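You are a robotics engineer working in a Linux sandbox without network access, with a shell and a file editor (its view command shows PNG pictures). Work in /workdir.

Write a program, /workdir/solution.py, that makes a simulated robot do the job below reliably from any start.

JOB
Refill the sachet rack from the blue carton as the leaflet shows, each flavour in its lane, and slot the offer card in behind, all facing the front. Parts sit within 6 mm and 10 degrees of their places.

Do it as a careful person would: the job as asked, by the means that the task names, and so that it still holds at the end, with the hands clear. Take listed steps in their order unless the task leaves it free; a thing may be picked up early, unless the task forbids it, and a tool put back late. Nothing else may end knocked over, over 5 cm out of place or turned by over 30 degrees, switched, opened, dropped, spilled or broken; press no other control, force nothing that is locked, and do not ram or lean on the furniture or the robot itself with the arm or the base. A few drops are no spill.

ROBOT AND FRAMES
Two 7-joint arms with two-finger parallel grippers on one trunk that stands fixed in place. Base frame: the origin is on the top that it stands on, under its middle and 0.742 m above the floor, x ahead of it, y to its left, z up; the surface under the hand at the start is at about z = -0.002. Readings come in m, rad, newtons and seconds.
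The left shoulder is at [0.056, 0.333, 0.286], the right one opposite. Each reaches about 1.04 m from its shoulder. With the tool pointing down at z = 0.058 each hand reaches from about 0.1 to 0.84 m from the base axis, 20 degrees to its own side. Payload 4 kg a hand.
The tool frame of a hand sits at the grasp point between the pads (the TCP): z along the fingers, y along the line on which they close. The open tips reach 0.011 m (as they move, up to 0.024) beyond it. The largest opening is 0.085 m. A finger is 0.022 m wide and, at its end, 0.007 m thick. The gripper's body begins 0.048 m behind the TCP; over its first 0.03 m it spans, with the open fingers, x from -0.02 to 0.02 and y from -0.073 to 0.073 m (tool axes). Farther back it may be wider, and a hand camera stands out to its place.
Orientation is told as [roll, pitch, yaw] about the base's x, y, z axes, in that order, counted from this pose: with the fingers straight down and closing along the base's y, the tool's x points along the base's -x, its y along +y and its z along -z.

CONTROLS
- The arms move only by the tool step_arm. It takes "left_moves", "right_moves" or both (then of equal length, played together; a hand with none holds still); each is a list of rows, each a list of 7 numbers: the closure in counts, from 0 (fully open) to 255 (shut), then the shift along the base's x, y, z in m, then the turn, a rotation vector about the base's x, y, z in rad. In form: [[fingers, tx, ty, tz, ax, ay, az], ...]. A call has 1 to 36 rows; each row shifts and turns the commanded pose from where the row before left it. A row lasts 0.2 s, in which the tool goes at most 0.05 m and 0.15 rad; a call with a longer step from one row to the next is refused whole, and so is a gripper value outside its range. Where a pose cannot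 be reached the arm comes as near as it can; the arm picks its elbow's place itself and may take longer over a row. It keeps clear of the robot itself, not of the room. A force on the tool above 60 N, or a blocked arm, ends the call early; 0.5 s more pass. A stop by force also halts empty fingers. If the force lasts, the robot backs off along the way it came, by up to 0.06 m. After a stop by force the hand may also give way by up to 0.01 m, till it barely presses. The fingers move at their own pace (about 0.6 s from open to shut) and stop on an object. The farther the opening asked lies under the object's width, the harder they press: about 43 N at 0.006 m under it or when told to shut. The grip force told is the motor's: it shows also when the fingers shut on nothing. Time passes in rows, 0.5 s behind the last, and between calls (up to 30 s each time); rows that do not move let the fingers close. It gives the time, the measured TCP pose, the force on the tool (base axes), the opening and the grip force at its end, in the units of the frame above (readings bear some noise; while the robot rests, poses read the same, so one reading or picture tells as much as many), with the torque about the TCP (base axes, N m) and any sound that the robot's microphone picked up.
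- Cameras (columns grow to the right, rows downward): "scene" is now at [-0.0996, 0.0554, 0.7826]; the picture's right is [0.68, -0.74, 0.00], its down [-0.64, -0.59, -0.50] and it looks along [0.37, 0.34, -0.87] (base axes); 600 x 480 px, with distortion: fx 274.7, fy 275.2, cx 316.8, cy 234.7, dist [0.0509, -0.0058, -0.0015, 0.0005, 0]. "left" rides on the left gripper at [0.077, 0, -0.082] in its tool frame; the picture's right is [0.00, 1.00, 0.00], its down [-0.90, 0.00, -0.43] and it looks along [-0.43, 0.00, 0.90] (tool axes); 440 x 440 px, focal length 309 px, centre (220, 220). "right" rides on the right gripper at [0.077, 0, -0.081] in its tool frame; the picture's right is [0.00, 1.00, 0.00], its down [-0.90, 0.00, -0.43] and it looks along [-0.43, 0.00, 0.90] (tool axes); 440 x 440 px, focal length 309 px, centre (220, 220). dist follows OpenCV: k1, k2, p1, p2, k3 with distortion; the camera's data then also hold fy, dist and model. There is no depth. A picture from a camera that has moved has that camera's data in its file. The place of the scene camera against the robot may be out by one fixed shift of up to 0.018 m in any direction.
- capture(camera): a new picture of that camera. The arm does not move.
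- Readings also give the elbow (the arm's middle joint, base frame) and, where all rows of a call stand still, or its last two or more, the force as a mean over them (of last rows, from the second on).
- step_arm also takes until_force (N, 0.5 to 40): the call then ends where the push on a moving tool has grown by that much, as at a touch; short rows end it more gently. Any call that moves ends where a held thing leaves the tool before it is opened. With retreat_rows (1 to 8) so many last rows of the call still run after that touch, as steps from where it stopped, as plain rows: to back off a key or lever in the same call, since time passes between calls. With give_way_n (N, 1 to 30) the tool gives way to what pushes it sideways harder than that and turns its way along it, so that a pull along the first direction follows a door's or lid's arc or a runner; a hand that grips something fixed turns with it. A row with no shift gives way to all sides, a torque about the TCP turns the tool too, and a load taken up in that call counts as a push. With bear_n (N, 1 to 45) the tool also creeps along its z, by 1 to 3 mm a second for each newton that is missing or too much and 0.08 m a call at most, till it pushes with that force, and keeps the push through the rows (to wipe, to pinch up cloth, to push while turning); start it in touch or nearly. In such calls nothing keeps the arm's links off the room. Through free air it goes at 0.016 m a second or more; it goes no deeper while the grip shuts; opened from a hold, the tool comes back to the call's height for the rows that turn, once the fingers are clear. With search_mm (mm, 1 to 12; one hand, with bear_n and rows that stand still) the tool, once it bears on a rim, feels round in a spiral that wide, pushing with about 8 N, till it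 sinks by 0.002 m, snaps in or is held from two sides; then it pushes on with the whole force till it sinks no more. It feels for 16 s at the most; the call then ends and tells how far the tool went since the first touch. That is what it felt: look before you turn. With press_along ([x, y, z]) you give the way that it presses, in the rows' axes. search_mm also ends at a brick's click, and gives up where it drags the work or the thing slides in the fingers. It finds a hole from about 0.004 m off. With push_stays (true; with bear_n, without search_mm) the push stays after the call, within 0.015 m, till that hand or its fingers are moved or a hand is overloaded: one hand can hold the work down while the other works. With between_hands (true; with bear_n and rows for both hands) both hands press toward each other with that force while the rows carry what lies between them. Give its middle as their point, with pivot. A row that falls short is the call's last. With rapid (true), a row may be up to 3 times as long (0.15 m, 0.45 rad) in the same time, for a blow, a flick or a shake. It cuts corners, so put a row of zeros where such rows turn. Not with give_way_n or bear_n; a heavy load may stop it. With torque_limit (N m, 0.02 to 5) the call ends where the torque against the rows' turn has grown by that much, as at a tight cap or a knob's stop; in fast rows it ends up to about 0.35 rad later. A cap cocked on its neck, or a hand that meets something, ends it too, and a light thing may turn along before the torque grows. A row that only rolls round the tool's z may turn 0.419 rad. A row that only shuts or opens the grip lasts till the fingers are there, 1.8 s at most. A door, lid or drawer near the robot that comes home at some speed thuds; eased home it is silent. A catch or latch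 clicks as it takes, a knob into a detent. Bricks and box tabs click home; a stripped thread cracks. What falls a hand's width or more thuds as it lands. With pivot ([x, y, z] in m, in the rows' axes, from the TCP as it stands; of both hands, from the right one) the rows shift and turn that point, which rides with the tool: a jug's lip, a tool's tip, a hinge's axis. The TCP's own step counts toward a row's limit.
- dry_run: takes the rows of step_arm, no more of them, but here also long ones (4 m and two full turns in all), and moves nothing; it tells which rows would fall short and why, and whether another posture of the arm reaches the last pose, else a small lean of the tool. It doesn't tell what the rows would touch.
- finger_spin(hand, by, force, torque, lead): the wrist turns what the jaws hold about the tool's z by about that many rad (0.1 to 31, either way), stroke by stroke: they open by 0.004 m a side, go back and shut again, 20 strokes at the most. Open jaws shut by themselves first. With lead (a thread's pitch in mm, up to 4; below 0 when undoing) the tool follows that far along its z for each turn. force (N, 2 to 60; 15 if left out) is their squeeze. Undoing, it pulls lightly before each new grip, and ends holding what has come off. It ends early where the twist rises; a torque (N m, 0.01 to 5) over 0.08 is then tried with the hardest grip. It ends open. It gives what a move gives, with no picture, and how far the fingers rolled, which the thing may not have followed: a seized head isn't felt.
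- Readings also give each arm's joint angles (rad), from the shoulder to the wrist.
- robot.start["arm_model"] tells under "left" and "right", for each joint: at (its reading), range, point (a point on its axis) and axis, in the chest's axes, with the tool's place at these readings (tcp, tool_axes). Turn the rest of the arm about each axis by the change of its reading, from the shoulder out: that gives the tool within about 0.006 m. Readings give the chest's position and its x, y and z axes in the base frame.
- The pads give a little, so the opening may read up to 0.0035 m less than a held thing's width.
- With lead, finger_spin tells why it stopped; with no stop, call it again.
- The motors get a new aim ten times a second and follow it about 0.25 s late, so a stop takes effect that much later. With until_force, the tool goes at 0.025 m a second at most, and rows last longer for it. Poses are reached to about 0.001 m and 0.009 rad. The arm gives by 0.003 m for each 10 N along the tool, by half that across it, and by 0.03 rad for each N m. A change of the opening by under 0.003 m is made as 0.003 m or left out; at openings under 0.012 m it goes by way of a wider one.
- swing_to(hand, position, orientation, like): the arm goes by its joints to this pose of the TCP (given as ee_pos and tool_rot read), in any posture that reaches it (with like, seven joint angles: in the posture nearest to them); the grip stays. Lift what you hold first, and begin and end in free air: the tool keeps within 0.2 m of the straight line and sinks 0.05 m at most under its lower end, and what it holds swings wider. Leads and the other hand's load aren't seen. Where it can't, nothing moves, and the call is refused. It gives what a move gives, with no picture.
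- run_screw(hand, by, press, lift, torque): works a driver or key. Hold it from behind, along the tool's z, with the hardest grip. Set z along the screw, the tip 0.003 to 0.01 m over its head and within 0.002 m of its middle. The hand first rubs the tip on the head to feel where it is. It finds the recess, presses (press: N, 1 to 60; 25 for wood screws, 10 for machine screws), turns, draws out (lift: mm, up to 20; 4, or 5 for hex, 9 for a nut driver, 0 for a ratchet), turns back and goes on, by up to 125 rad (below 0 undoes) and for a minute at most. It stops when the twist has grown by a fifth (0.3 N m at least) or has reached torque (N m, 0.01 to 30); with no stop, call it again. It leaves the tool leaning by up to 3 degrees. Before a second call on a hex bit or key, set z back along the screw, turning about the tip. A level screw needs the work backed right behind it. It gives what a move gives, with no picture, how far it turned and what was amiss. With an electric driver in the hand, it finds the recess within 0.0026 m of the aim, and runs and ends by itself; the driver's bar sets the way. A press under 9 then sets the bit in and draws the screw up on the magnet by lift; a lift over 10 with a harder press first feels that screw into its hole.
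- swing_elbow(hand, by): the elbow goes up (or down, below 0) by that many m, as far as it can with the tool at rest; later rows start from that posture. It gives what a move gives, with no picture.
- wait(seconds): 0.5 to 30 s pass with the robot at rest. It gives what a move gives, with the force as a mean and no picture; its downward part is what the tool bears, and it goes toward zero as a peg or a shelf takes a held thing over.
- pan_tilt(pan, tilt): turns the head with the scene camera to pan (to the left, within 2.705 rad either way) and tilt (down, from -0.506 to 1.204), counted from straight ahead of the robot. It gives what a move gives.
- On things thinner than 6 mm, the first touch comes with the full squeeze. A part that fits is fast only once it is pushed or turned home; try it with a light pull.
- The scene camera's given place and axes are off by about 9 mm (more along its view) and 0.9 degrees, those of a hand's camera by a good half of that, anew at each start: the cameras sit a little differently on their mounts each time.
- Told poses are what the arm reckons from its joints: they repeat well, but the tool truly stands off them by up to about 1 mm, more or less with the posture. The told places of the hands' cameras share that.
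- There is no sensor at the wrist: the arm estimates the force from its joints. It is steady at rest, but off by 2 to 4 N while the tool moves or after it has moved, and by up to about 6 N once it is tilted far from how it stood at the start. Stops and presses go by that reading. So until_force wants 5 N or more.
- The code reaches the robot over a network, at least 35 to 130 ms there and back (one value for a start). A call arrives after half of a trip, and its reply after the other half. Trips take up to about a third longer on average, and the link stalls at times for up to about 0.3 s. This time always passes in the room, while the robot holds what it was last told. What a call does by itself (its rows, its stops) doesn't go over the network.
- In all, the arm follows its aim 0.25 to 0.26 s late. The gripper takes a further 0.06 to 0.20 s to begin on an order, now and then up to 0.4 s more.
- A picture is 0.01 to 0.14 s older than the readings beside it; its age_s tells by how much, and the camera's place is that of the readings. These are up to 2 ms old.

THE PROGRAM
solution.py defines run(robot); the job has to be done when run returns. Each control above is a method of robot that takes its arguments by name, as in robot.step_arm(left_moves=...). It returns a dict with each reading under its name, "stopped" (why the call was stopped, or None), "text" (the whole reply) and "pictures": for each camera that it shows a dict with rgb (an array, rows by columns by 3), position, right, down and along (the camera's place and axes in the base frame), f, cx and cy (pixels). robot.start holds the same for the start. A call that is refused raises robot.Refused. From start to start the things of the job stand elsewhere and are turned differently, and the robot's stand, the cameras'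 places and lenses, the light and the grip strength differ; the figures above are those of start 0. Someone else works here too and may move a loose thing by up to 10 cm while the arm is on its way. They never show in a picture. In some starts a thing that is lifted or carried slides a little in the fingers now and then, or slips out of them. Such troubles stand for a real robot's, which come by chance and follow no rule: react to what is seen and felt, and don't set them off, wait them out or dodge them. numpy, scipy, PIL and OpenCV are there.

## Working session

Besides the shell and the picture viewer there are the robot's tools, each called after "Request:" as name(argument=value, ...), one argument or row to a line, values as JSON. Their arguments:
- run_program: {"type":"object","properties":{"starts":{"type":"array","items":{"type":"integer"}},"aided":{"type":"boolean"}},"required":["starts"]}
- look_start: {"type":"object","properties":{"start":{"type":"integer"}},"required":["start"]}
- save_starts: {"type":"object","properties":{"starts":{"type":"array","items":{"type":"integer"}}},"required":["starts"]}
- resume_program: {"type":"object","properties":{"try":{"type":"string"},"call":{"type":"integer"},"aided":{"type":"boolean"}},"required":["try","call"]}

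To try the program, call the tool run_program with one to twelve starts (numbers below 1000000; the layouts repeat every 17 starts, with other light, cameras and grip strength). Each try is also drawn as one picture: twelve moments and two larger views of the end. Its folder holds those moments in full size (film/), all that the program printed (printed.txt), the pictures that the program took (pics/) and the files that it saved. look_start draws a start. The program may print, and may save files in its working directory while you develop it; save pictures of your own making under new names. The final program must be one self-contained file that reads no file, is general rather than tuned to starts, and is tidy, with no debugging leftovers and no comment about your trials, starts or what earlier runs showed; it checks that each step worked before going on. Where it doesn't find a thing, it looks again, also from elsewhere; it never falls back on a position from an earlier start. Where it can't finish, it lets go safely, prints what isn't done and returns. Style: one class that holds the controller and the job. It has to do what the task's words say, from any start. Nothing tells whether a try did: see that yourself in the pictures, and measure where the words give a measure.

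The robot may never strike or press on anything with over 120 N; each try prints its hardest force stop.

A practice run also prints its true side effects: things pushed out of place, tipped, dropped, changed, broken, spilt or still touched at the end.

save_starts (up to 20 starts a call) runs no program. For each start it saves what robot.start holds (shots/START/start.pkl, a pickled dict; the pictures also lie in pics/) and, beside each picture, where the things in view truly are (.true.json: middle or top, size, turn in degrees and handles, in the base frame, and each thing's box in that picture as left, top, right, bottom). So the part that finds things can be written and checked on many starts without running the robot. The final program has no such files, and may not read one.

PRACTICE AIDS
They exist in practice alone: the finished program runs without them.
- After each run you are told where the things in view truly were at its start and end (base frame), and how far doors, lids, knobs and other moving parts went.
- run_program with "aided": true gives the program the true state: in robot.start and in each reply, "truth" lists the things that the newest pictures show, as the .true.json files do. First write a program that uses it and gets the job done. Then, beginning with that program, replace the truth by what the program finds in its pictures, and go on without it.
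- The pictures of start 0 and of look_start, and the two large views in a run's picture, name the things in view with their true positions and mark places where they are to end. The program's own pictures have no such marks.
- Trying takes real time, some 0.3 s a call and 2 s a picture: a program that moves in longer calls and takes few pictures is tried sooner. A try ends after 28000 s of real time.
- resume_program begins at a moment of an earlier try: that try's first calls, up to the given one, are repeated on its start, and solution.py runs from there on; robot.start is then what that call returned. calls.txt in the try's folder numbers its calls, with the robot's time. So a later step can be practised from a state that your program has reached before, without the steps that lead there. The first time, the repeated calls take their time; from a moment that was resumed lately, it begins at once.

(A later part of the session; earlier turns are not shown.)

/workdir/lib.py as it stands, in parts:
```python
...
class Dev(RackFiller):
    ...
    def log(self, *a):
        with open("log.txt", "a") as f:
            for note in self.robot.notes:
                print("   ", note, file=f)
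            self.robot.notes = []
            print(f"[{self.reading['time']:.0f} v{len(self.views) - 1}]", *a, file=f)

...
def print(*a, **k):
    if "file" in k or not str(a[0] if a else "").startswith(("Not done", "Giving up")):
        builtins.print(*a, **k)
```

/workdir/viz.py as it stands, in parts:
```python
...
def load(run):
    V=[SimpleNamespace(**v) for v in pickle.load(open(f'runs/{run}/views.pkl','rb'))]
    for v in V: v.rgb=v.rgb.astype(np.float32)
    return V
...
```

Request:
run_program(
  starts=[39,40,41,42,43,44,45,46,47,48],
)

```text
start 39: the program ran to its end; ended at 538 s after 301 calls; force stops 0; side effects: none; picture: runs/035_start39/film.png
truly, at the start (base frame, m): sachet rack middle [0.33, 0.409, 0.055], turned -130.0 degrees; corn cracker sachet middle [0.386, 0.731, 0.059], turned -125.0 degrees; lime biscuit sachet middle [0.337, 0.66, 0.059], turned -125.0 degrees; sea salt cracker sachet middle [0.419, 0.708, 0.059], turned 55.0 degrees; lime biscuit sachet middle [0.452, 0.685, 0.059], turned -125.0 degrees; corn cracker sachet middle [0.403, 0.614, 0.059], turned 55.0 degrees; sea salt cracker sachet middle [0.436, 0.591, 0.059], turned -125.0 degrees; sea salt cracker sachet middle [0.518, 0.639, 0.059], turned -125.0 degrees; corn cracker sachet middle [0.469, 0.569, 0.059], turned -125.0 degrees; lime biscuit sachet middle [0.551, 0.616, 0.059], turned 55.0 degrees; offer card middle [0.091, 0.161, 0.1], turned -111.0 degrees; plum cracker sachet middle [0.37, 0.637, 0.059], turned -125.0 degrees; sachet rack leaflet middle [0.537, 0.112, 0.126], turned -110.0 degrees; plum cracker sachet middle [0.485, 0.662, 0.059], turned -125.0 degrees; blue refill carton middle [0.444, 0.638, 0.025],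 turned -125.0 degrees
truly, at the end (base frame, m): sachet rack middle [0.33, 0.409, 0.055], turned -130.0 degrees; lime biscuit sachet middle [0.341, 0.513, 0.085], turned -130.0 degrees; lime biscuit sachet middle [0.374, 0.483, 0.105], turned -130.0 degrees; sea salt cracker sachet middle [0.229, 0.378, 0.085], turned -130.0 degrees; corn cracker sachet middle [0.285, 0.446, 0.085], turned -130.0 degrees; card holder middle [0.089, 0.162, 0.009], turned -111.0 degrees
Giving up: the card is not in its holder.
Not done: the offer card.

start 40: the program ran to its end; ended at 360 s after 205 calls; force stops 0; side effects: none; picture: runs/035_start40/film.png
truly, at the start (base frame, m): sachet rack middle [0.326, 0.354, 0.053], turned -136.0 degrees; corn cracker sachet middle [0.446, 0.677, 0.058], turned -137.0 degrees; lime biscuit sachet middle [0.382, 0.619, 0.058], turned -137.0 degrees; sea salt cracker sachet middle [0.473, 0.648, 0.058], turned 43.0 degrees; lime biscuit sachet middle [0.5, 0.618, 0.058], turned -137.0 degrees; corn cracker sachet middle [0.437, 0.56, 0.058], turned 43.0 degrees; sea salt cracker sachet middle [0.464, 0.531, 0.058], turned -137.0 degrees; sea salt cracker sachet middle [0.554, 0.56, 0.058], turned -137.0 degrees; corn cracker sachet middle [0.491, 0.501, 0.058], turned -137.0 degrees; lime biscuit sachet middle [0.581, 0.53, 0.058], turned 43.0 degrees; offer card middle [0.116, 0.168, 0.098], turned -123.0 degrees; plum cracker sachet middle [0.527, 0.589, 0.058], turned -137.0 degrees; plum cracker sachet middle [0.41, 0.589, 0.058], turned -137.0 degrees; blue refill carton middle [0.482, 0.574, 0.023], turned -137.0 degrees; sachet rack leaflet middle [0.557, 0.136, 0.125], turned -125.0 degrees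; card holder middle [0.114, 0.169, 0.007], turned -123.0 degrees
truly, at the end (base frame, m): sachet rack middle [0.326, 0.354, 0.053], turned -136.0 degrees; corn cracker sachet middle [0.316, 0.364, 0.104], turned -136.0 degrees; lime biscuit sachet middle [0.347, 0.456, 0.084], turned -136.0 degrees; sea salt cracker sachet middle [0.287, 0.269, 0.124], turned -136.0 degrees; lime biscuit sachet middle [0.38, 0.423, 0.104], turned -136.0 degrees; corn cracker sachet middle [0.349, 0.331, 0.124], turned -136.0 degrees; sea salt cracker sachet middle [0.223, 0.334, 0.084], turned -135.0 degrees; sea salt cracker sachet middle [0.255, 0.303, 0.104], turned -136.0 degrees; corn cracker sachet middle [0.284, 0.394, 0.084], turned -136.0 degrees; lime biscuit sachet middle [0.411, 0.392, 0.124], turned -136.0 degrees; offer card middle [0.378, 0.301, 0.162], turned -136.0 degrees; sachet rack leaflet middle [0.557, 0.136, 0.125], turned -125.0 degrees; plum cracker sachet middle [0.41, 0.589, 0.058], turned -137.0 degrees; plum cracker sachet middle [0.527, 0.589, 0.058], turned -137.0 degrees; blue refill carton middle [0.482, 0.574, 0.023], turned -137.0 degrees

start 41: the program ran to its end; ended at 362 s after 209 calls; force stops 0; side effects: none; picture: runs/035_start41/film.png
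truly, at the start (base frame, m): sachet rack middle [0.304, 0.375, 0.057], turned -117.0 degrees; corn cracker sachet middle [0.362, 0.742, 0.061], turned -122.0 degrees; lime biscuit sachet middle [0.316, 0.67, 0.061], turned -122.0 degrees; sea salt cracker sachet middle [0.395, 0.721, 0.061], turned 58.0 degrees; lime biscuit sachet middle [0.429, 0.7, 0.061], turned -122.0 degrees; corn cracker sachet middle [0.383, 0.627, 0.061], turned 58.0 degrees; sea salt cracker sachet middle [0.417, 0.606, 0.061], turned -122.0 degrees; sea salt cracker sachet middle [0.497, 0.657, 0.061], turned -122.0 degrees; corn cracker sachet middle [0.451, 0.584, 0.061], turned -122.0 degrees; lime biscuit sachet middle [0.531, 0.635, 0.061], turned 58.0 degrees; offer card middle [0.13, 0.157, 0.102], turned -136.0 degrees; plum cracker sachet middle [0.349, 0.648, 0.061], turned -122.0 degrees; sachet rack leaflet middle [0.525, 0.179, 0.128], turned -124.0 degrees; plum cracker sachet middle [0.463, 0.678, 0.061], turned -122.0 degrees; blue refill carton middle [0.423, 0.653, 0.027], turned -122.0 degrees; card holder middle [0.128, 0.159, 0.011], turned -136.0 degrees
truly, at the end (base frame, m): sachet rack middle [0.304, 0.375, 0.057], turned -117.0 degrees; corn cracker sachet middle [0.292, 0.38, 0.107], turned -117.0 degrees; lime biscuit sachet middle [0.291, 0.478, 0.087], turned -116.0 degrees; sea salt cracker sachet middle [0.294, 0.281, 0.127], turned -117.0 degrees; lime biscuit sachet middle [0.331, 0.457, 0.107], turned -117.0 degrees; corn cracker sachet middle [0.333, 0.36, 0.127], turned -117.0 degrees; sea salt cracker sachet middle [0.213, 0.323, 0.087], turned -117.0 degrees; sea salt cracker sachet middle [0.255, 0.301, 0.107], turned -118.0 degrees;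 corn cracker sachet middle [0.252, 0.4, 0.087], turned -117.0 degrees; lime biscuit sachet middle [0.372, 0.438, 0.127], turned -117.0 degrees; offer card middle [0.37, 0.342, 0.166], turned -117.0 degrees; sachet rack leaflet middle [0.525, 0.179, 0.128], turned -124.0 degrees; plum cracker sachet middle [0.349, 0.648, 0.061], turned -122.0 degrees

start 42: the program ran to its end; ended at 506 s after 269 calls; force stops 0; side effects: none; picture: runs/035_start42/film.png
truly, at the start (base frame, m): sachet rack middle [0.326, 0.389, 0.056], turned -152.0 degrees; corn cracker sachet middle [0.398, 0.732, 0.06], turned -127.0 degrees; lime biscuit sachet middle [0.346, 0.664, 0.06], turned -127.0 degrees; sea salt cracker sachet middle [0.429, 0.708, 0.06], turned 53.0 degrees; lime biscuit sachet middle [0.461, 0.684, 0.06], turned -127.0 degrees; corn cracker sachet middle [0.409, 0.615, 0.06], turned 53.0 degrees; sea salt cracker sachet middle [0.441, 0.591, 0.06], turned -127.0 degrees; sea salt cracker sachet middle [0.525, 0.635, 0.06], turned -127.0 degrees; corn cracker sachet middle [0.473, 0.567, 0.06], turned -127.0 degrees; lime biscuit sachet middle [0.557, 0.611, 0.06], turned 53.0 degrees; offer card middle [0.14, 0.148, 0.101], turned -137.0 degrees; sachet rack leaflet middle [0.567, 0.141, 0.127], turned -147.0 degrees; plum cracker sachet middle [0.377, 0.639, 0.06], turned -127.0 degrees; card holder middle [0.138, 0.15, 0.01], turned -137.0 degrees; plum cracker sachet middle [0.493, 0.659, 0.06], turned -127.0 degrees; blue refill carton middle [0.451, 0.637, 0.026], turned -127.0 degrees
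truly, at the end (base frame, m): sachet rack middle [0.326, 0.389, 0.056], turned -152.0 degrees; corn cracker sachet middle [0.319, 0.401, 0.106], turned -152.0 degrees; lime biscuit sachet middle [0.376, 0.481, 0.086], turned -152.0 degrees; sea salt cracker sachet middle [0.266, 0.32, 0.126], turned -152.0 degrees; lime biscuit sachet middle [0.396, 0.442, 0.106], turned -152.0 degrees; corn cracker sachet middle [0.343, 0.36, 0.126], turned -152.0 degrees; sea salt cracker sachet middle [0.221, 0.398, 0.086], turned -152.0 degrees; sea salt cracker sachet middle [0.242, 0.36, 0.106], turned -152.0 degrees; corn cracker sachet middle [0.297, 0.44, 0.086], turned -151.0 degrees; lime biscuit sachet middle [0.418, 0.401, 0.126], turned -152.0 degrees; offer card middle [0.361, 0.326, 0.165], turned -152.0 degrees; sachet rack leaflet middle [0.567, 0.141, 0.127], turned -147.0 degrees; plum cracker sachet middle [0.377, 0.639, 0.06], turned -127.0 degrees

start 43: the program ran to its end; ended at 646 s after 327 calls; force stops 0; side effects: none; picture: runs/035_start43/film.png
truly, at the start (base frame, m): sachet rack middle [0.267, 0.464, 0.059], turned -133.0 degrees; lime biscuit sachet middle [0.318, 0.721, 0.063], turned -126.0 degrees; sea salt cracker sachet middle [0.401, 0.767, 0.063], turned 54.0 degrees; lime biscuit sachet middle [0.433, 0.743, 0.063], turned -126.0 degrees; corn cracker sachet middle [0.382, 0.674, 0.063], turned 54.0 degrees; sea salt cracker sachet middle [0.415, 0.65, 0.063], turned -126.0 degrees; sea salt cracker sachet middle [0.498, 0.696, 0.063], turned -126.0 degrees; corn cracker sachet middle [0.447, 0.627, 0.063], turned -126.0 degrees; lime biscuit sachet middle [0.53, 0.672, 0.063], turned 54.0 degrees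; offer card middle [0.116, 0.233, 0.104], turned -124.0 degrees; plum cracker sachet middle [0.35, 0.698, 0.063], turned -126.0 degrees; plum cracker sachet middle [0.466, 0.72, 0.063], turned -126.0 degrees; blue refill carton middle [0.424, 0.697, 0.029], turned -126.0 degrees; sachet rack leaflet middle [0.575, 0.245, 0.13], turned -128.0 degrees
truly, at the end (base frame, m): sachet rack middle [0.267, 0.464, 0.059], turned -133.0 degrees; corn cracker sachet middle [0.256, 0.472, 0.109], turned -133.0 degrees; lime biscuit sachet middle [0.284, 0.565, 0.089], turned -133.0 degrees; sea salt cracker sachet middle [0.231, 0.379, 0.129], turned -133.0 degrees; lime biscuit sachet middle [0.317, 0.535, 0.109], turned -133.0 degrees; corn cracker sachet middle [0.291, 0.442, 0.129], turned -133.0 degrees; sea salt cracker sachet middle [0.164, 0.438, 0.089], turned -133.0 degrees; sea salt cracker sachet middle [0.198, 0.409, 0.109], turned -133.0 degrees; corn cracker sachet middle [0.224, 0.503, 0.089], turned -133.0 degrees; lime biscuit sachet middle [0.349, 0.504, 0.129], turned -133.0 degrees; offer card middle [0.322, 0.411, 0.168], turned -133.0 degrees; plum cracker sachet middle [0.35, 0.698, 0.063], turned -126.0 degrees; sachet rack leaflet middle [0.575, 0.245, 0.13], turned -128.0 degrees; card holder middle [0.113, 0.235, 0.013], turned -124.0 degrees

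start 44: the program ran to its end; ended at 374 s after 202 calls; force stops 0; side effects: none; picture: runs/035_start44/film.png
truly, at the start (base frame, m): sachet rack middle [0.429, 0.332, 0.06], turned -155.0 degrees; corn cracker sachet middle [0.584, 0.634, 0.064], turned -147.0 degrees; lime biscuit sachet middle [0.512, 0.587, 0.064], turned -147.0 degrees; sea salt cracker sachet middle [0.606, 0.601, 0.064], turned 33.0 degrees; lime biscuit sachet middle [0.628, 0.567, 0.064], turned -147.0 degrees; corn cracker sachet middle [0.556, 0.52, 0.064], turned 33.0 degrees; sea salt cracker sachet middle [0.578, 0.487, 0.064], turned -147.0 degrees; sea salt cracker sachet middle [0.672, 0.5, 0.064], turned -147.0 degrees; corn cracker sachet middle [0.6, 0.453, 0.064], turned -147.0 degrees; lime biscuit sachet middle [0.694, 0.467, 0.064], turned 33.0 degrees; offer card middle [0.123, 0.207, 0.105], turned -142.0 degrees; plum cracker sachet middle [0.534, 0.554, 0.064], turned -147.0 degrees; sachet rack leaflet middle [0.601, 0.112, 0.132], turned -129.0 degrees; blue refill carton middle [0.603, 0.527, 0.03], turned -147.0 degrees; plum cracker sachet middle [0.65, 0.534, 0.064], turned -147.0 degrees
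truly, at the end (base frame, m): sachet rack middle [0.429, 0.332, 0.06], turned -155.0 degrees; corn cracker sachet middle [0.423, 0.344, 0.11], turned -155.0 degrees; lime biscuit sachet middle [0.482, 0.42, 0.09], turned -155.0 degrees; sea salt cracker sachet middle [0.364, 0.265, 0.13], turned -155.0 degrees; lime biscuit sachet middle [0.499, 0.38, 0.11], turned -155.0 degrees; corn cracker sachet middle [0.444, 0.303, 0.13], turned -155.0 degrees; sea salt cracker sachet middle [0.325, 0.347, 0.09], turned -155.0 degrees; sea salt cracker sachet middle [0.343, 0.306, 0.11], turned -155.0 degrees; corn cracker sachet middle [0.402, 0.383, 0.09], turned -155.0 degrees; lime biscuit sachet middle [0.522, 0.34, 0.13], turned -155.0 degrees; offer card middle [0.462, 0.262, 0.169], turned -155.0 degrees; sachet rack leaflet middle [0.601, 0.112, 0.132], turned -129.0 degrees; plum cracker sachet middle [0.534, 0.554, 0.064], turned -147.0 degrees; plum cracker sachet middle [0.65, 0.534, 0.064], turned -147.0 degrees; blue refill carton middle [0.603, 0.527, 0.03], turned -147.0 degrees

start 45: the program ran to its end; ended at 363 s after 206 calls; force stops 0; side effects: none; picture: runs/035_start45/film.png
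truly, at the start (base frame, m): sachet rack middle [0.358, 0.355, 0.053], turned -139.0 degrees; corn cracker sachet middle [0.486, 0.667, 0.058], turned -141.0 degrees; lime biscuit sachet middle [0.419, 0.613, 0.058], turned -141.0 degrees; sea salt cracker sachet middle [0.511, 0.636, 0.058], turned 39.0 degrees; lime biscuit sachet middle [0.537, 0.605, 0.058], turned -141.0 degrees; corn cracker sachet middle [0.47, 0.551, 0.058], turned 39.0 degrees; sea salt cracker sachet middle [0.495, 0.52, 0.058], turned -141.0 degrees; sea salt cracker sachet middle [0.587, 0.543, 0.058], turned -141.0 degrees; corn cracker sachet middle [0.52, 0.489, 0.058], turned -141.0 degrees; lime biscuit sachet middle [0.612, 0.512, 0.058], turned 39.0 degrees; offer card middle [0.091, 0.17, 0.098], turned -160.0 degrees; sachet rack leaflet middle [0.466, 0.054, 0.125], turned -128.0 degrees; plum cracker sachet middle [0.445, 0.582, 0.058], turned -141.0 degrees; plum cracker sachet middle [0.562, 0.574, 0.058], turned -141.0 degrees; blue refill carton middle [0.516, 0.562, 0.023], turned -141.0 degrees; card holder middle [0.09, 0.172, 0.007], turned -160.0 degrees
truly, at the end (base frame, m): sachet rack middle [0.358, 0.355, 0.053], turned -139.0 degrees; corn cracker sachet middle [0.348, 0.364, 0.104], turned -139.0 degrees; lime biscuit sachet middle [0.385, 0.456, 0.084], turned -139.0 degrees; sea salt cracker sachet middle [0.314, 0.272, 0.124], turned -139.0 degrees; lime biscuit sachet middle [0.415, 0.42, 0.104], turned -139.0 degrees; corn cracker sachet middle [0.381, 0.33, 0.124], turned -139.0 degrees; sea salt cracker sachet middle [0.253, 0.341, 0.084], turned -139.0 degrees; sea salt cracker sachet middle [0.283, 0.307, 0.104], turned -139.0 degrees; corn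 cracker sachet middle [0.32, 0.398, 0.084], turned -139.0 degrees; lime biscuit sachet middle [0.446, 0.388, 0.124], turned -139.0 degrees; offer card middle [0.408, 0.297, 0.162], turned -139.0 degrees; sachet rack leaflet middle [0.466, 0.054, 0.125], turned -128.0 degrees; plum cracker sachet middle [0.445, 0.582, 0.058], turned -141.0 degrees; plum cracker sachet middle [0.562, 0.574, 0.058], turned -141.0 degrees; blue refill carton middle [0.516, 0.562, 0.023], turned -141.0 degrees

start 46: the program ran to its end; ended at 366 s after 208 calls; force stops 0; side effects: none; picture: runs/035_start46/film.png
truly, at the start (base frame, m): sachet rack middle [0.336, 0.339, 0.06], turned -134.0 degrees; corn cracker sachet middle [0.559, 0.612, 0.065], turned -147.0 degrees; lime biscuit sachet middle [0.486, 0.565, 0.065], turned -147.0 degrees; sea salt cracker sachet middle [0.58, 0.578, 0.065], turned 33.0 degrees; lime biscuit sachet middle [0.602, 0.545, 0.065], turned -147.0 degrees; corn cracker sachet middle [0.53, 0.498, 0.065], turned 33.0 degrees; sea salt cracker sachet middle [0.552, 0.464, 0.065], turned -147.0 degrees; sea salt cracker sachet middle [0.646, 0.478, 0.065], turned -147.0 degrees; corn cracker sachet middle [0.573, 0.431, 0.065], turned -147.0 degrees; lime biscuit sachet middle [0.667, 0.444, 0.065], turned 33.0 degrees; offer card middle [0.075, 0.177, 0.105], turned -145.0 degrees; plum cracker sachet middle [0.508, 0.532, 0.065], turned -147.0 degrees; sachet rack leaflet middle [0.598, 0.077, 0.132], turned -153.0 degrees; blue refill carton middle [0.577, 0.505, 0.03], turned -147.0 degrees; plum cracker sachet middle [0.624, 0.511, 0.065], turned -147.0 degrees; card holder middle [0.073, 0.179, 0.014], turned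 -145.0 degrees
truly, at the end (base frame, m): sachet rack middle [0.336, 0.339, 0.06], turned -134.0 degrees; corn cracker sachet middle [0.326, 0.349, 0.111], turned -134.0 degrees; lime biscuit sachet middle [0.355, 0.441, 0.091], turned -134.0 degrees; sea salt cracker sachet middle [0.299, 0.254, 0.131], turned -134.0 degrees; lime biscuit sachet middle [0.387, 0.41, 0.111], turned -134.0 degrees; corn cracker sachet middle [0.359, 0.316, 0.131], turned -134.0 degrees; sea salt cracker sachet middle [0.233, 0.316, 0.091], turned -134.0 degrees; sea salt cracker sachet middle [0.265, 0.285, 0.111], turned -134.0 degrees; corn cracker sachet middle [0.294, 0.379, 0.091], turned -134.0 degrees; lime biscuit sachet middle [0.42, 0.379, 0.131], turned -134.0 degrees; offer card middle [0.388, 0.288, 0.169], turned -134.0 degrees; plum cracker sachet middle [0.508, 0.532, 0.065], turned -147.0 degrees; sachet rack leaflet middle [0.598, 0.077, 0.132], turned -153.0 degrees; blue refill carton middle [0.577, 0.505, 0.03], turned -147.0 degrees; plum cracker sachet middle [0.624, 0.511, 0.065], turned -147.0 degrees

start 47: the program ran to its end; ended at 356 s after 207 calls; force stops 0; side effects: none; picture: runs/035_start47/film.png
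truly, at the start (base frame, m): sachet rack middle [0.394, 0.296, 0.055], turned -139.0 degrees; corn cracker sachet middle [0.567, 0.601, 0.059], turned -147.0 degrees; lime biscuit sachet middle [0.495, 0.554, 0.059], turned -147.0 degrees; sea salt cracker sachet middle [0.589, 0.568, 0.059], turned 33.0 degrees; lime biscuit sachet middle [0.61, 0.534, 0.059], turned -147.0 degrees; corn cracker sachet middle [0.538, 0.487, 0.059], turned 33.0 degrees; sea salt cracker sachet middle [0.56, 0.454, 0.059], turned -147.0 degrees; sea salt cracker sachet middle [0.654, 0.467, 0.059], turned -147.0 degrees; corn cracker sachet middle [0.582, 0.42, 0.059], turned -147.0 degrees; lime biscuit sachet middle [0.676, 0.434, 0.059], turned 33.0 degrees; offer card middle [0.136, 0.183, 0.1], turned -158.0 degrees; sachet rack leaflet middle [0.555, 0.076, 0.126], turned -147.0 degrees; plum cracker sachet middle [0.517, 0.521, 0.059], turned -147.0 degrees; plum cracker sachet middle [0.632, 0.501, 0.059], turned -147.0 degrees; blue refill carton middle [0.585, 0.494, 0.025], turned -147.0 degrees; card holder middle [0.136, 0.184, 0.009], turned -158.0 degrees
truly, at the end (base frame, m): sachet rack middle [0.394, 0.296, 0.055], turned -139.0 degrees; corn cracker sachet middle [0.385, 0.305, 0.105], turned -139.0 degrees; lime biscuit sachet middle [0.42, 0.396, 0.085], turned -139.0 degrees; sea salt cracker sachet middle [0.35, 0.214, 0.125], turned -139.0 degrees; lime biscuit sachet middle [0.451, 0.362, 0.105], turned -139.0 degrees; corn cracker sachet middle [0.415, 0.271, 0.125], turned -139.0 degrees; sea salt cracker sachet middle [0.289, 0.281, 0.085], turned -138.0 degrees; sea salt cracker sachet middle [0.319, 0.248, 0.105], turned -139.0 degrees; corn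 cracker sachet middle [0.355, 0.339, 0.085], turned -139.0 degrees; lime biscuit sachet middle [0.481, 0.329, 0.125], turned -139.0 degrees; offer card middle [0.443, 0.24, 0.164], turned -139.0 degrees; sachet rack leaflet middle [0.555, 0.076, 0.126], turned -147.0 degrees; plum cracker sachet middle [0.517, 0.521, 0.059], turned -147.0 degrees; plum cracker sachet middle [0.632, 0.501, 0.059], turned -147.0 degrees; blue refill carton middle [0.585, 0.494, 0.025], turned -147.0 degrees

start 48: the program ran to its end; ended at 368 s after 205 calls; force stops 0; side effects: none; picture: runs/035_start48/film.png
truly, at the start (base frame, m): sachet rack middle [0.362, 0.332, 0.056], turned -143.0 degrees; corn cracker sachet middle [0.511, 0.667, 0.06], turned -140.0 degrees; lime biscuit sachet middle [0.445, 0.612, 0.06], turned -140.0 degrees; sea salt cracker sachet middle [0.537, 0.636, 0.06], turned 40.0 degrees; lime biscuit sachet middle [0.562, 0.606, 0.06], turned -140.0 degrees; corn cracker sachet middle [0.496, 0.55, 0.06], turned 40.0 degrees; sea salt cracker sachet middle [0.522, 0.52, 0.06], turned -140.0 degrees; sea salt cracker sachet middle [0.614, 0.544, 0.06], turned -140.0 degrees; corn cracker sachet middle [0.548, 0.489, 0.06], turned -140.0 degrees; lime biscuit sachet middle [0.639, 0.513, 0.06], turned 40.0 degrees; offer card middle [0.085, 0.16, 0.101], turned -171.0 degrees; plum cracker sachet middle [0.471, 0.581, 0.06], turned -140.0 degrees; plum cracker sachet middle [0.588, 0.575, 0.06], turned -140.0 degrees; blue refill carton middle [0.542, 0.563, 0.026], turned -140.0 degrees; sachet rack leaflet middle [0.583, 0.116, 0.127], turned -135.0 degrees; card holder middle [0.085, 0.162, 0.01], turned -171.0 degrees
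truly, at the end (base frame, m): sachet rack middle [0.362, 0.332, 0.056], turned -143.0 degrees; corn cracker sachet middle [0.353, 0.342, 0.106], turned -143.0 degrees; lime biscuit sachet middle [0.397, 0.429, 0.086], turned -143.0 degrees; sea salt cracker sachet middle [0.312, 0.254, 0.126], turned -143.0 degrees; lime biscuit sachet middle [0.422, 0.393, 0.106], turned -143.0 degrees; corn cracker sachet middle [0.382, 0.305, 0.126], turned -143.0 degrees; sea salt cracker sachet middle [0.257, 0.325, 0.086], turned -143.0 degrees; sea salt cracker sachet middle [0.283, 0.289, 0.106], turned -143.0 degrees; corn cracker sachet middle [0.327, 0.378, 0.086], turned -143.0 degrees; lime biscuit sachet middle [0.452, 0.357, 0.126], turned -143.0 degrees; offer card middle [0.407, 0.272, 0.165], turned -143.0 degrees; sachet rack leaflet middle [0.583, 0.116, 0.127], turned -135.0 degrees; plum cracker sachet middle [0.471, 0.581, 0.06], turned -140.0 degrees
```

View /workdir/runs/035_start39/film.png

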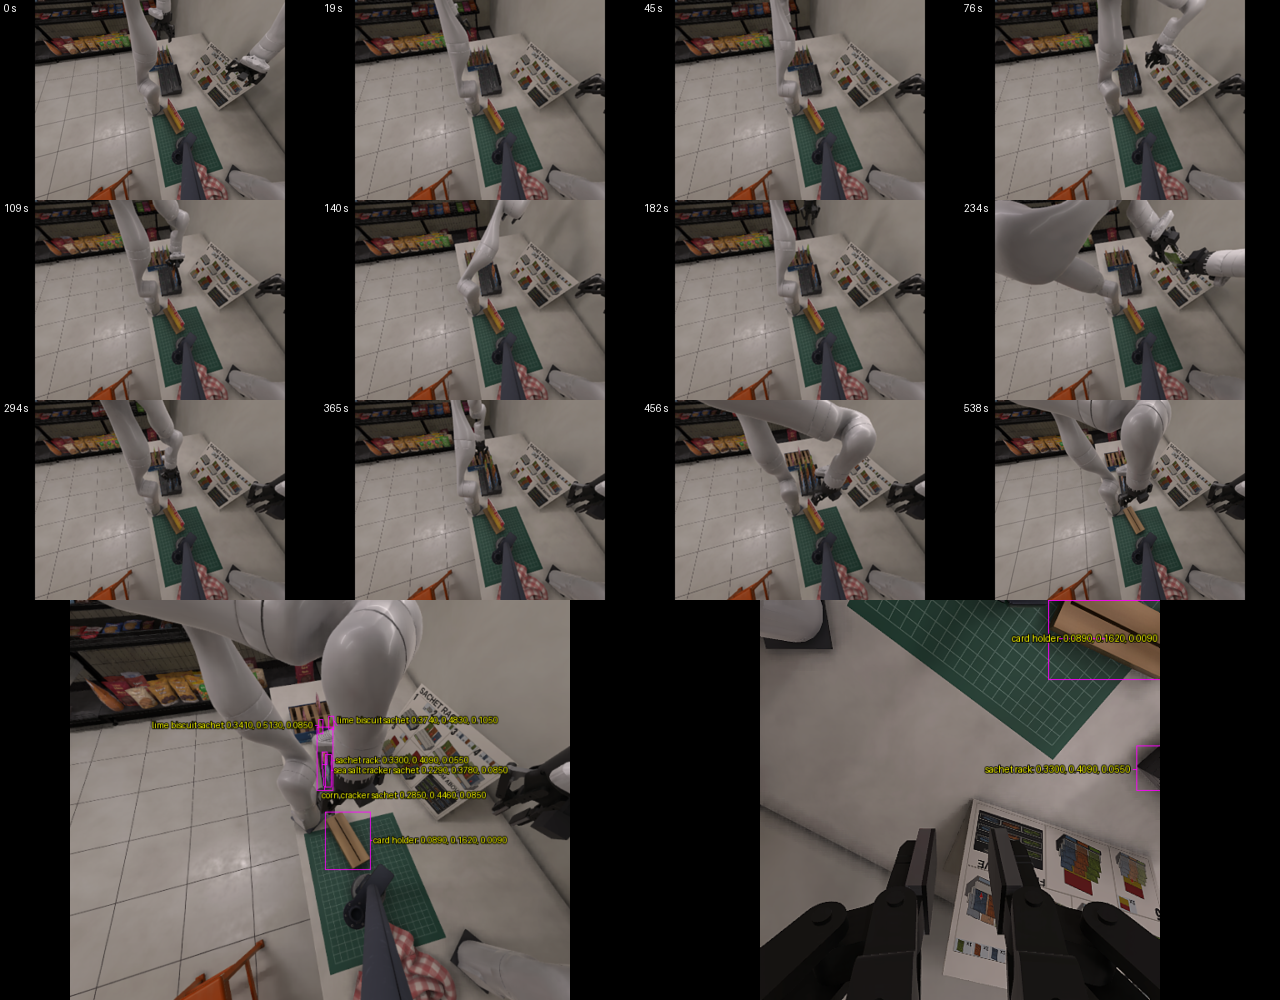

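```bash
cd /workdir && cp solution.py fallback_final2.py; ls runs/035_start39/pics | tail -4; ls runs/035_start39/pics | wc -l; grep -n -i -E "left the tool|stopped|thud" runs/035_start{39,42,43}/calls.txt | cut -c1-200 | head -20; sed -n '170,176p' runs/035_start39/calls.txt | cut -c1-160
```

```text
340_left.json
340_left.png
342_left.json
342_left.png
150
170 329.2 s step_arm
171 330.8 s step_arm
172 330.9 s capture
173 331.0 s dry_run
174 333.9 s step_arm
175 334.0 s capture
176 338.9 s step_arm
```

```bash
cd /workdir && python3 - <<'EOF'
import glob,cv2,numpy as np
F=sorted(glob.glob('runs/035_start39/pics/*_left.png'))[-20:-8]
ims=[]
for f in F:
    im=cv2.resize(cv2.imread(f),(330,330)); cv2.putText(im,f.split('/')[-1][:3],(4,18),0,.6,(0,255,255),2); ims.append(im)
cv2.imwrite('v/b.png',np.vstack([np.hstack(ims[i:i+4]) for i in range(0,12,4)]))
EOF
sed -n '238,285p' runs/035_start39/calls.txt | awk '{printf "%s:%s:%s  ",$1,$2,$4}'
```

```text
238:447.7:swing_to  239:448.7:step_arm  240:448.8:capture  241:450.5:step_arm  242:450.6:capture  243:453.2:step_arm  244:453.3:capture  245:455.9:step_arm  246:456.0:capture  247:457.2:step_arm  248:457.3:capture  249:458.0:dry_run  250:459.0:step_arm  251:459.1:capture  252:463.9:step_arm  253:465.7:step_arm  254:466.9:step_arm  255:472.4:step_arm  256:476.5:swing_to  257:476.6:capture  258:478.0:step_arm  259:482.0:step_arm  260:483.0:step_arm  261:485.1:step_arm  262:487.3:step_arm  263:487.4:capture  264:488.8:step_arm  265:492.8:step_arm  266:493.8:step_arm  267:495.8:step_arm  268:497.0:step_arm  269:498.8:step_arm  270:499.8:step_arm  271:501.1:step_arm  272:502.3:step_arm  273:504.7:step_arm  274:504.8:capture  275:507.4:step_arm  276:507.5:capture  277:508.7:step_arm  278:508.8:capture  279:512.8:step_arm  280:516.1:swing_to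  281:517.1:step_arm  282:517.2:capture  283:518.5:step_arm  284:518.6:capture  285:521.3:step_arm  
```

View /workdir/v/b.png

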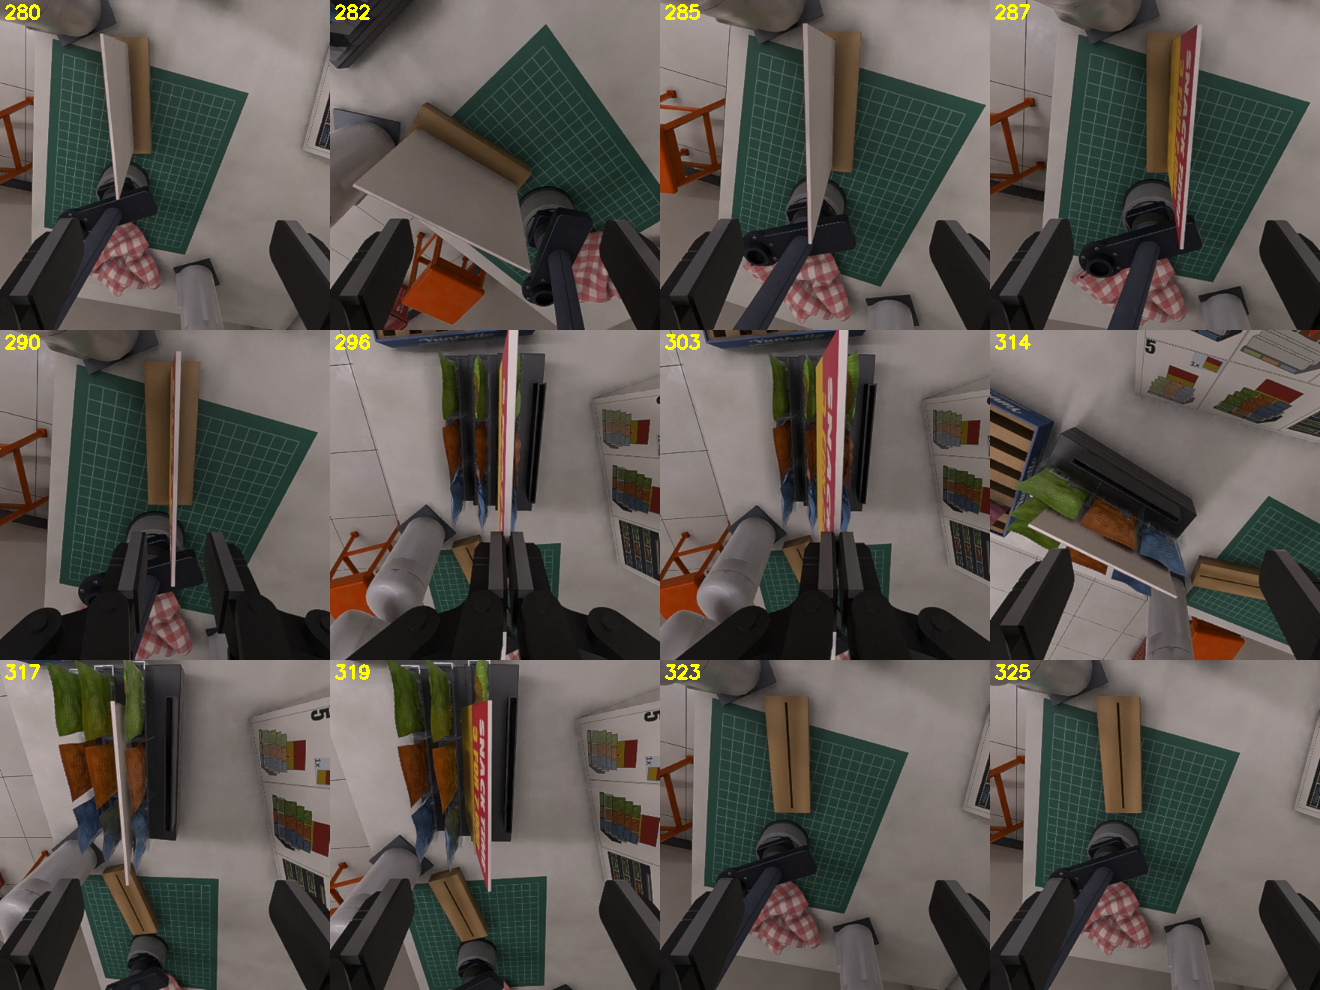

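```bash
cd /workdir && cat > solution.py <<'EOF'
def run(robot):
    s = robot.start
    print([l for l in s["text"].splitlines() if not l.startswith(("right", "chest", "head", "truth", "left_elbow"))][:10], s.get("stopped"))
    print([(t["centre"], t["yaw"], t["tilt"]) for t in s.get("truth") or [] if t["name"] == "offer card"])
EOF
for n in 296 303 314; do python3 -c "
import json;d=json.load(open('runs/035_start39/pics/${n}_left.json'));print({k:d[k] for k in d if k in('position','along')})"; done
```

```text
{'position': [0.402, 0.4722, 0.4815], 'along': [-0.2723, -0.3324, -0.903]}
{'position': [0.4027, 0.4727, 0.4813], 'along': [-0.2737, -0.3297, -0.9036]}
{'position': [0.5334, 0.2956, 0.4448], 'along': [-0.4266, 0.0545, -0.9028]}
```

Request:
resume_program(
  try="035_start39",
  call=261,
  aided=true,
)

```text
start 39: the program ran to its end; ended at 485 s after 0 calls; force stops 0; side effects: wj offer card is still touched; picture: runs/036_start39/film.png
truly, at the start (base frame, m): sachet rack middle [0.33, 0.409, 0.055], turned -130.0 degrees; corn cracker sachet middle [0.386, 0.731, 0.059], turned -125.0 degrees; lime biscuit sachet middle [0.337, 0.66, 0.059], turned -125.0 degrees; sea salt cracker sachet middle [0.419, 0.708, 0.059], turned 55.0 degrees; lime biscuit sachet middle [0.452, 0.685, 0.059], turned -125.0 degrees; corn cracker sachet middle [0.403, 0.614, 0.059], turned 55.0 degrees; sea salt cracker sachet middle [0.436, 0.591, 0.059], turned -125.0 degrees; sea salt cracker sachet middle [0.518, 0.639, 0.059], turned -125.0 degrees; corn cracker sachet middle [0.469, 0.569, 0.059], turned -125.0 degrees; lime biscuit sachet middle [0.551, 0.616, 0.059], turned 55.0 degrees; offer card middle [0.091, 0.161, 0.1],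 turned -111.0 degrees; plum cracker sachet middle [0.37, 0.637, 0.059], turned -125.0 degrees; sachet rack leaflet middle [0.537, 0.112, 0.126], turned -110.0 degrees; plum cracker sachet middle [0.485, 0.662, 0.059], turned -125.0 degrees; blue refill carton middle [0.444, 0.638, 0.025], turned -125.0 degrees
truly, at the end (base frame, m): sachet rack middle [0.33, 0.409, 0.055], turned -130.0 degrees; corn cracker sachet middle [0.32, 0.417, 0.105], turned -130.0 degrees; lime biscuit sachet middle [0.341, 0.513, 0.085], turned -130.0 degrees; sea salt cracker sachet middle [0.302, 0.32, 0.125], turned -130.0 degrees; lime biscuit sachet middle [0.374, 0.483, 0.105], turned -130.0 degrees; corn cracker sachet middle [0.358, 0.386, 0.125], turned -130.0 degrees; sea salt cracker sachet middle [0.229, 0.378, 0.085], turned -130.0 degrees; sea salt cracker sachet middle [0.264, 0.349, 0.105], turned -130.0 degrees; corn cracker sachet middle [0.285, 0.446, 0.085], turned -130.0 degrees; lime biscuit sachet middle [0.414, 0.453, 0.125], turned -130.0 degrees; offer card middle [0.359, 0.384, 0.18], turned -130.0 degrees; sachet rack leaflet middle [0.537, 0.112, 0.126], turned -110.0 degrees; plum cracker sachet middle [0.37, 0.637, 0.059], turned -125.0 degrees; blue refill carton middle [0.444, 0.638, 0.025], turned -125.0 degrees; plum cracker sachet middle [0.485, 0.662, 0.059], turned -125.0 degrees
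['time: 485.1', 'left_ee_pos: [0.3872, 0.3621, 0.2921]', 'left_tool_rot: [0.0, 0.002, -2.262]', 'left_force: [-1.8, 1.2, -1.0]', 'left_wrist_torque: [0.01, 0.14, -0.11]', 'left_gripper_width: 0.004', 'left_grasp_force: 38.7', 'left_joint angles: [-0.185, 0.079, -0.091, 1.829, 0.009, 1.234, -0.787]', "left joints allow a turn about the tool's z of: [3.84, -2.269]", "stopped in row 8 (left hand): the force on the tool changed by as much as was asked; the commanded pose now lies on the row's line, as far along as the tool got"] stopped in row 8 (left hand): the force on the tool changed by as much as was asked; the commanded pose now lies on the row's line, as far along as the tool got
[([0.359, 0.384, 0.18], -130.0, 21)]
```

```bash
cd /workdir && python3 - <<'EOF'
import glob,re
z=[]
for f in sorted(glob.glob('runs/0*/log.txt')):
    for l in open(f):
        m=re.search(r'above offe true-est \[(.*?)\] yaw (\S+) tilt (\S+)',l)
        if m:
            v=[float(x) for x in m[1].split()]; z.append((f[5:8]+'_'+f[14:-8],v[2])); break
print(len(z),[a for a in z if abs(a[1])>2.5])
import collections
s=[]
for f in sorted(glob.glob('runs/0*/log.txt')):
    resc=False
    for l in open(f):
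        if 'EVENT plan' in l: resc=True
        if ' placed ' in l: resc=False
        m=re.search(r'above (?!offe)\S+\s+true-est \[(.*?)\] yaw (\S+) tilt (\S+)',l)
        if m and not resc: s.append(round(float(m[1].split()[2])))
print(sorted(collections.Counter(s).items()))
import cv2,numpy as np
F=['runs/035_start39/pics/296_left.png','runs/035_start39/pics/303_left.png',sorted(glob.glob('runs/034_start5/pics/*_left.png'))[-4]]
cv2.imwrite('v/b.png',np.hstack([cv2.imread(f) for f in F]))
EOF
```

```text
53 [('010_17', -4.0), ('015_33', -6.0), ('034_7', -6.0)]
[(-9, 1), (-6, 6), (-5, 6), (-4, 6), (-3, 2), (-2, 9), (-1, 26), (0, 157), (1, 181), (2, 45)]
```

View /workdir/v/b.png

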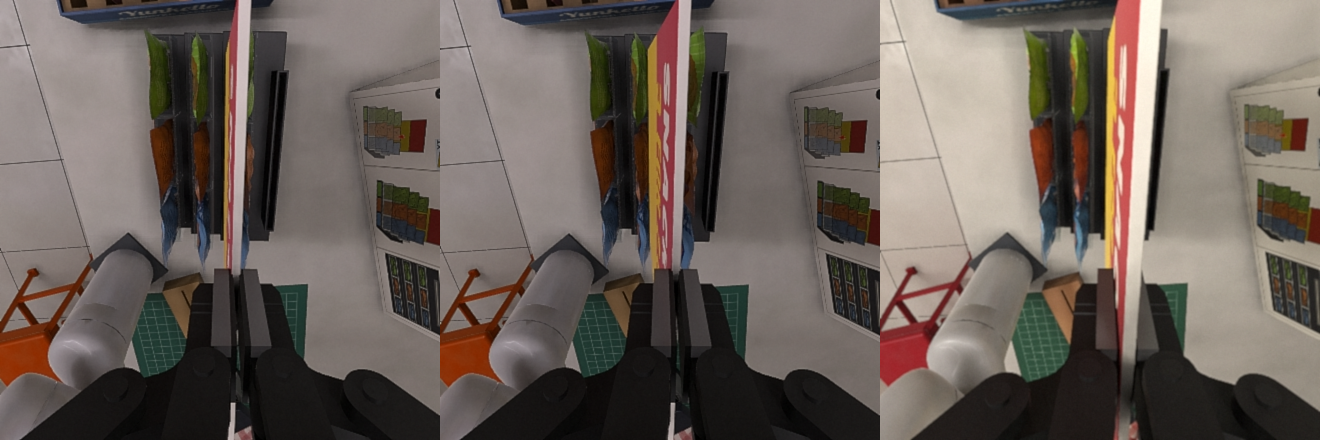

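Request:
resume_program(
  try="035_start39",
  call=257,
  aided=true,
)

```text
start 39: the program ran to its end; ended at 477 s after 0 calls; force stops 0; side effects: wj offer card is still touched; picture: runs/037_start39/film.png
truly, at the start (base frame, m): sachet rack middle [0.33, 0.409, 0.055], turned -130.0 degrees; corn cracker sachet middle [0.386, 0.731, 0.059], turned -125.0 degrees; lime biscuit sachet middle [0.337, 0.66, 0.059], turned -125.0 degrees; sea salt cracker sachet middle [0.419, 0.708, 0.059], turned 55.0 degrees; lime biscuit sachet middle [0.452, 0.685, 0.059], turned -125.0 degrees; corn cracker sachet middle [0.403, 0.614, 0.059], turned 55.0 degrees; sea salt cracker sachet middle [0.436, 0.591, 0.059], turned -125.0 degrees; sea salt cracker sachet middle [0.518, 0.639, 0.059], turned -125.0 degrees; corn cracker sachet middle [0.469, 0.569, 0.059], turned -125.0 degrees; lime biscuit sachet middle [0.551, 0.616, 0.059], turned 55.0 degrees; offer card middle [0.091, 0.161, 0.1], turned -111.0 degrees; plum cracker sachet middle [0.37, 0.637, 0.059], turned -125.0 degrees; sachet rack leaflet middle [0.537, 0.112, 0.126], turned -110.0 degrees; plum cracker sachet middle [0.485, 0.662, 0.059], turned -125.0 degrees; blue refill carton middle [0.444, 0.638, 0.025], turned -125.0 degrees
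truly, at the end (base frame, m): sachet rack middle [0.33, 0.409, 0.055], turned -130.0 degrees; corn cracker sachet middle [0.32, 0.417, 0.105], turned -130.0 degrees; lime biscuit sachet middle [0.341, 0.513, 0.085], turned -130.0 degrees; sea salt cracker sachet middle [0.301, 0.321, 0.125], turned -130.0 degrees; lime biscuit sachet middle [0.374, 0.482, 0.105], turned -130.0 degrees; corn cracker sachet middle [0.357, 0.388, 0.125], turned -130.0 degrees; sea salt cracker sachet middle [0.229, 0.378, 0.085], turned -130.0 degrees; sea salt cracker sachet middle [0.264, 0.349, 0.105], turned -130.0 degrees; corn cracker sachet middle [0.285, 0.446, 0.085], turned -130.0 degrees; lime biscuit sachet middle [0.411, 0.455, 0.125], turned -130.0 degrees; offer card middle [0.352, 0.412, 0.281], turned -130.0 degrees; plum cracker sachet middle [0.37, 0.637, 0.059], turned -125.0 degrees; plum cracker sachet middle [0.485, 0.662, 0.059], turned -125.0 degrees; blue refill carton middle [0.444, 0.638, 0.025], turned -125.0 degrees
['taken'] None
[([0.352, 0.412, 0.281], -130.0, 0)]
```

Request:
resume_program(
  try="035_start39",
  call=255,
  aided=true,
)

```text
start 39: the program ran to its end; ended at 472 s after 0 calls; force stops 0; side effects: wj offer card is still touched; picture: runs/038_start39/film.png
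truly, at the start (base frame, m): sachet rack middle [0.33, 0.409, 0.055], turned -130.0 degrees; corn cracker sachet middle [0.386, 0.731, 0.059], turned -125.0 degrees; lime biscuit sachet middle [0.337, 0.66, 0.059], turned -125.0 degrees; sea salt cracker sachet middle [0.419, 0.708, 0.059], turned 55.0 degrees; lime biscuit sachet middle [0.452, 0.685, 0.059], turned -125.0 degrees; corn cracker sachet middle [0.403, 0.614, 0.059], turned 55.0 degrees; sea salt cracker sachet middle [0.436, 0.591, 0.059], turned -125.0 degrees; sea salt cracker sachet middle [0.518, 0.639, 0.059], turned -125.0 degrees; corn cracker sachet middle [0.469, 0.569, 0.059], turned -125.0 degrees; lime biscuit sachet middle [0.551, 0.616, 0.059], turned 55.0 degrees; offer card middle [0.091, 0.161, 0.1], turned -111.0 degrees; plum cracker sachet middle [0.37, 0.637, 0.059], turned -125.0 degrees; sachet rack leaflet middle [0.537, 0.112, 0.126], turned -110.0 degrees; plum cracker sachet middle [0.485, 0.662, 0.059], turned -125.0 degrees; blue refill carton middle [0.444, 0.638, 0.025], turned -125.0 degrees
truly, at the end (base frame, m): sachet rack middle [0.33, 0.409, 0.055], turned -130.0 degrees; corn cracker sachet middle [0.32, 0.417, 0.105], turned -130.0 degrees; lime biscuit sachet middle [0.341, 0.513, 0.085], turned -130.0 degrees; sea salt cracker sachet middle [0.301, 0.321, 0.125], turned -130.0 degrees; lime biscuit sachet middle [0.374, 0.482, 0.105], turned -130.0 degrees; corn cracker sachet middle [0.357, 0.388, 0.125], turned -130.0 degrees; sea salt cracker sachet middle [0.229, 0.378, 0.085], turned -130.0 degrees; sea salt cracker sachet middle [0.264, 0.349, 0.105], turned -130.0 degrees; corn cracker sachet middle [0.285, 0.446, 0.085], turned -130.0 degrees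; lime biscuit sachet middle [0.411, 0.455, 0.125], turned -130.0 degrees; offer card middle [0.353, 0.412, 0.281], turned -130.0 degrees; plum cracker sachet middle [0.37, 0.637, 0.059], turned -125.0 degrees; plum cracker sachet middle [0.485, 0.662, 0.059], turned -125.0 degrees; blue refill carton middle [0.444, 0.638, 0.025], turned -125.0 degrees
['time: 472.4', 'left_ee_pos: [0.3535, 0.4131, 0.3983]', 'left_tool_rot: [0.002, 0.0, -2.26]', 'left_force: [-0.8, 0.6, -0.6]', 'left_wrist_torque: [-0.07, -0.04, 0.05]', 'left_gripper_width: 0.0028', 'left_grasp_force: 37.6', 'left_joint angles: [0.703, -0.077, 0.918, 1.613, 0.059, 1.574, -0.668]', "left joints allow a turn about the tool's z of: [4.712, -2.443]"] None
[([0.353, 0.412, 0.281], -130.0, 0)]
```

```bash
cd /workdir; for s in 42 43; do awk '{c=substr($4,1,2); if(c=="st")c="."; if(c=="ca")c="c"; if(c=="dr")c="D"; if(c=="sw")c="W"; printf "%s",c; if(NR%50==0)printf "[%d]",$2}' runs/035_start$s/calls.txt; echo; done; python3 - <<'EOF'
import cv2,numpy as np
cv2.imwrite('v/b.png',np.vstack([cv2.imread(f'runs/035_start{s}/film.png')[:600] for s in (42,43)]))
EOF
```

```text
.c.c.c.c.c.c.c.c.c.c.c.c.cD.c....c.......W.cD.W.c.[96]...c.......W.cD.W.c.....c.c.c.c.c.c.c.c.c.cD.c....[196]Wc.......cD.c....c.......cD.c....c.......cD.c....c[289].......cD.c....c.c.c.c.c.c.c.c.W.c.cD.c....c......[383].W.cD.c....c.......cD.c....c.......c.c.W.c.c.c.cD.[469]c....Wc.......c.c.c
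.c.c.c.c.W.c.c.c.c.c.c.c.c.cD.c....c.......W.cD.c.[94]...c.......cD.c....c.c.c.c.c.c.c.c.c.cD......DDDD.[198]...................c.......c.c.c.c.c.c.W.c.c.c.c.c[299]D......DDDD..........W...........c.......c.cD.c...[420].c.......W.cD.c....c.......cD.c....c.......cD.c...[509].c.......W.cD.c....c.......cD.c....c.......c.c.c.c[596].W.c.cD.c....Wc.......c.c.c
```

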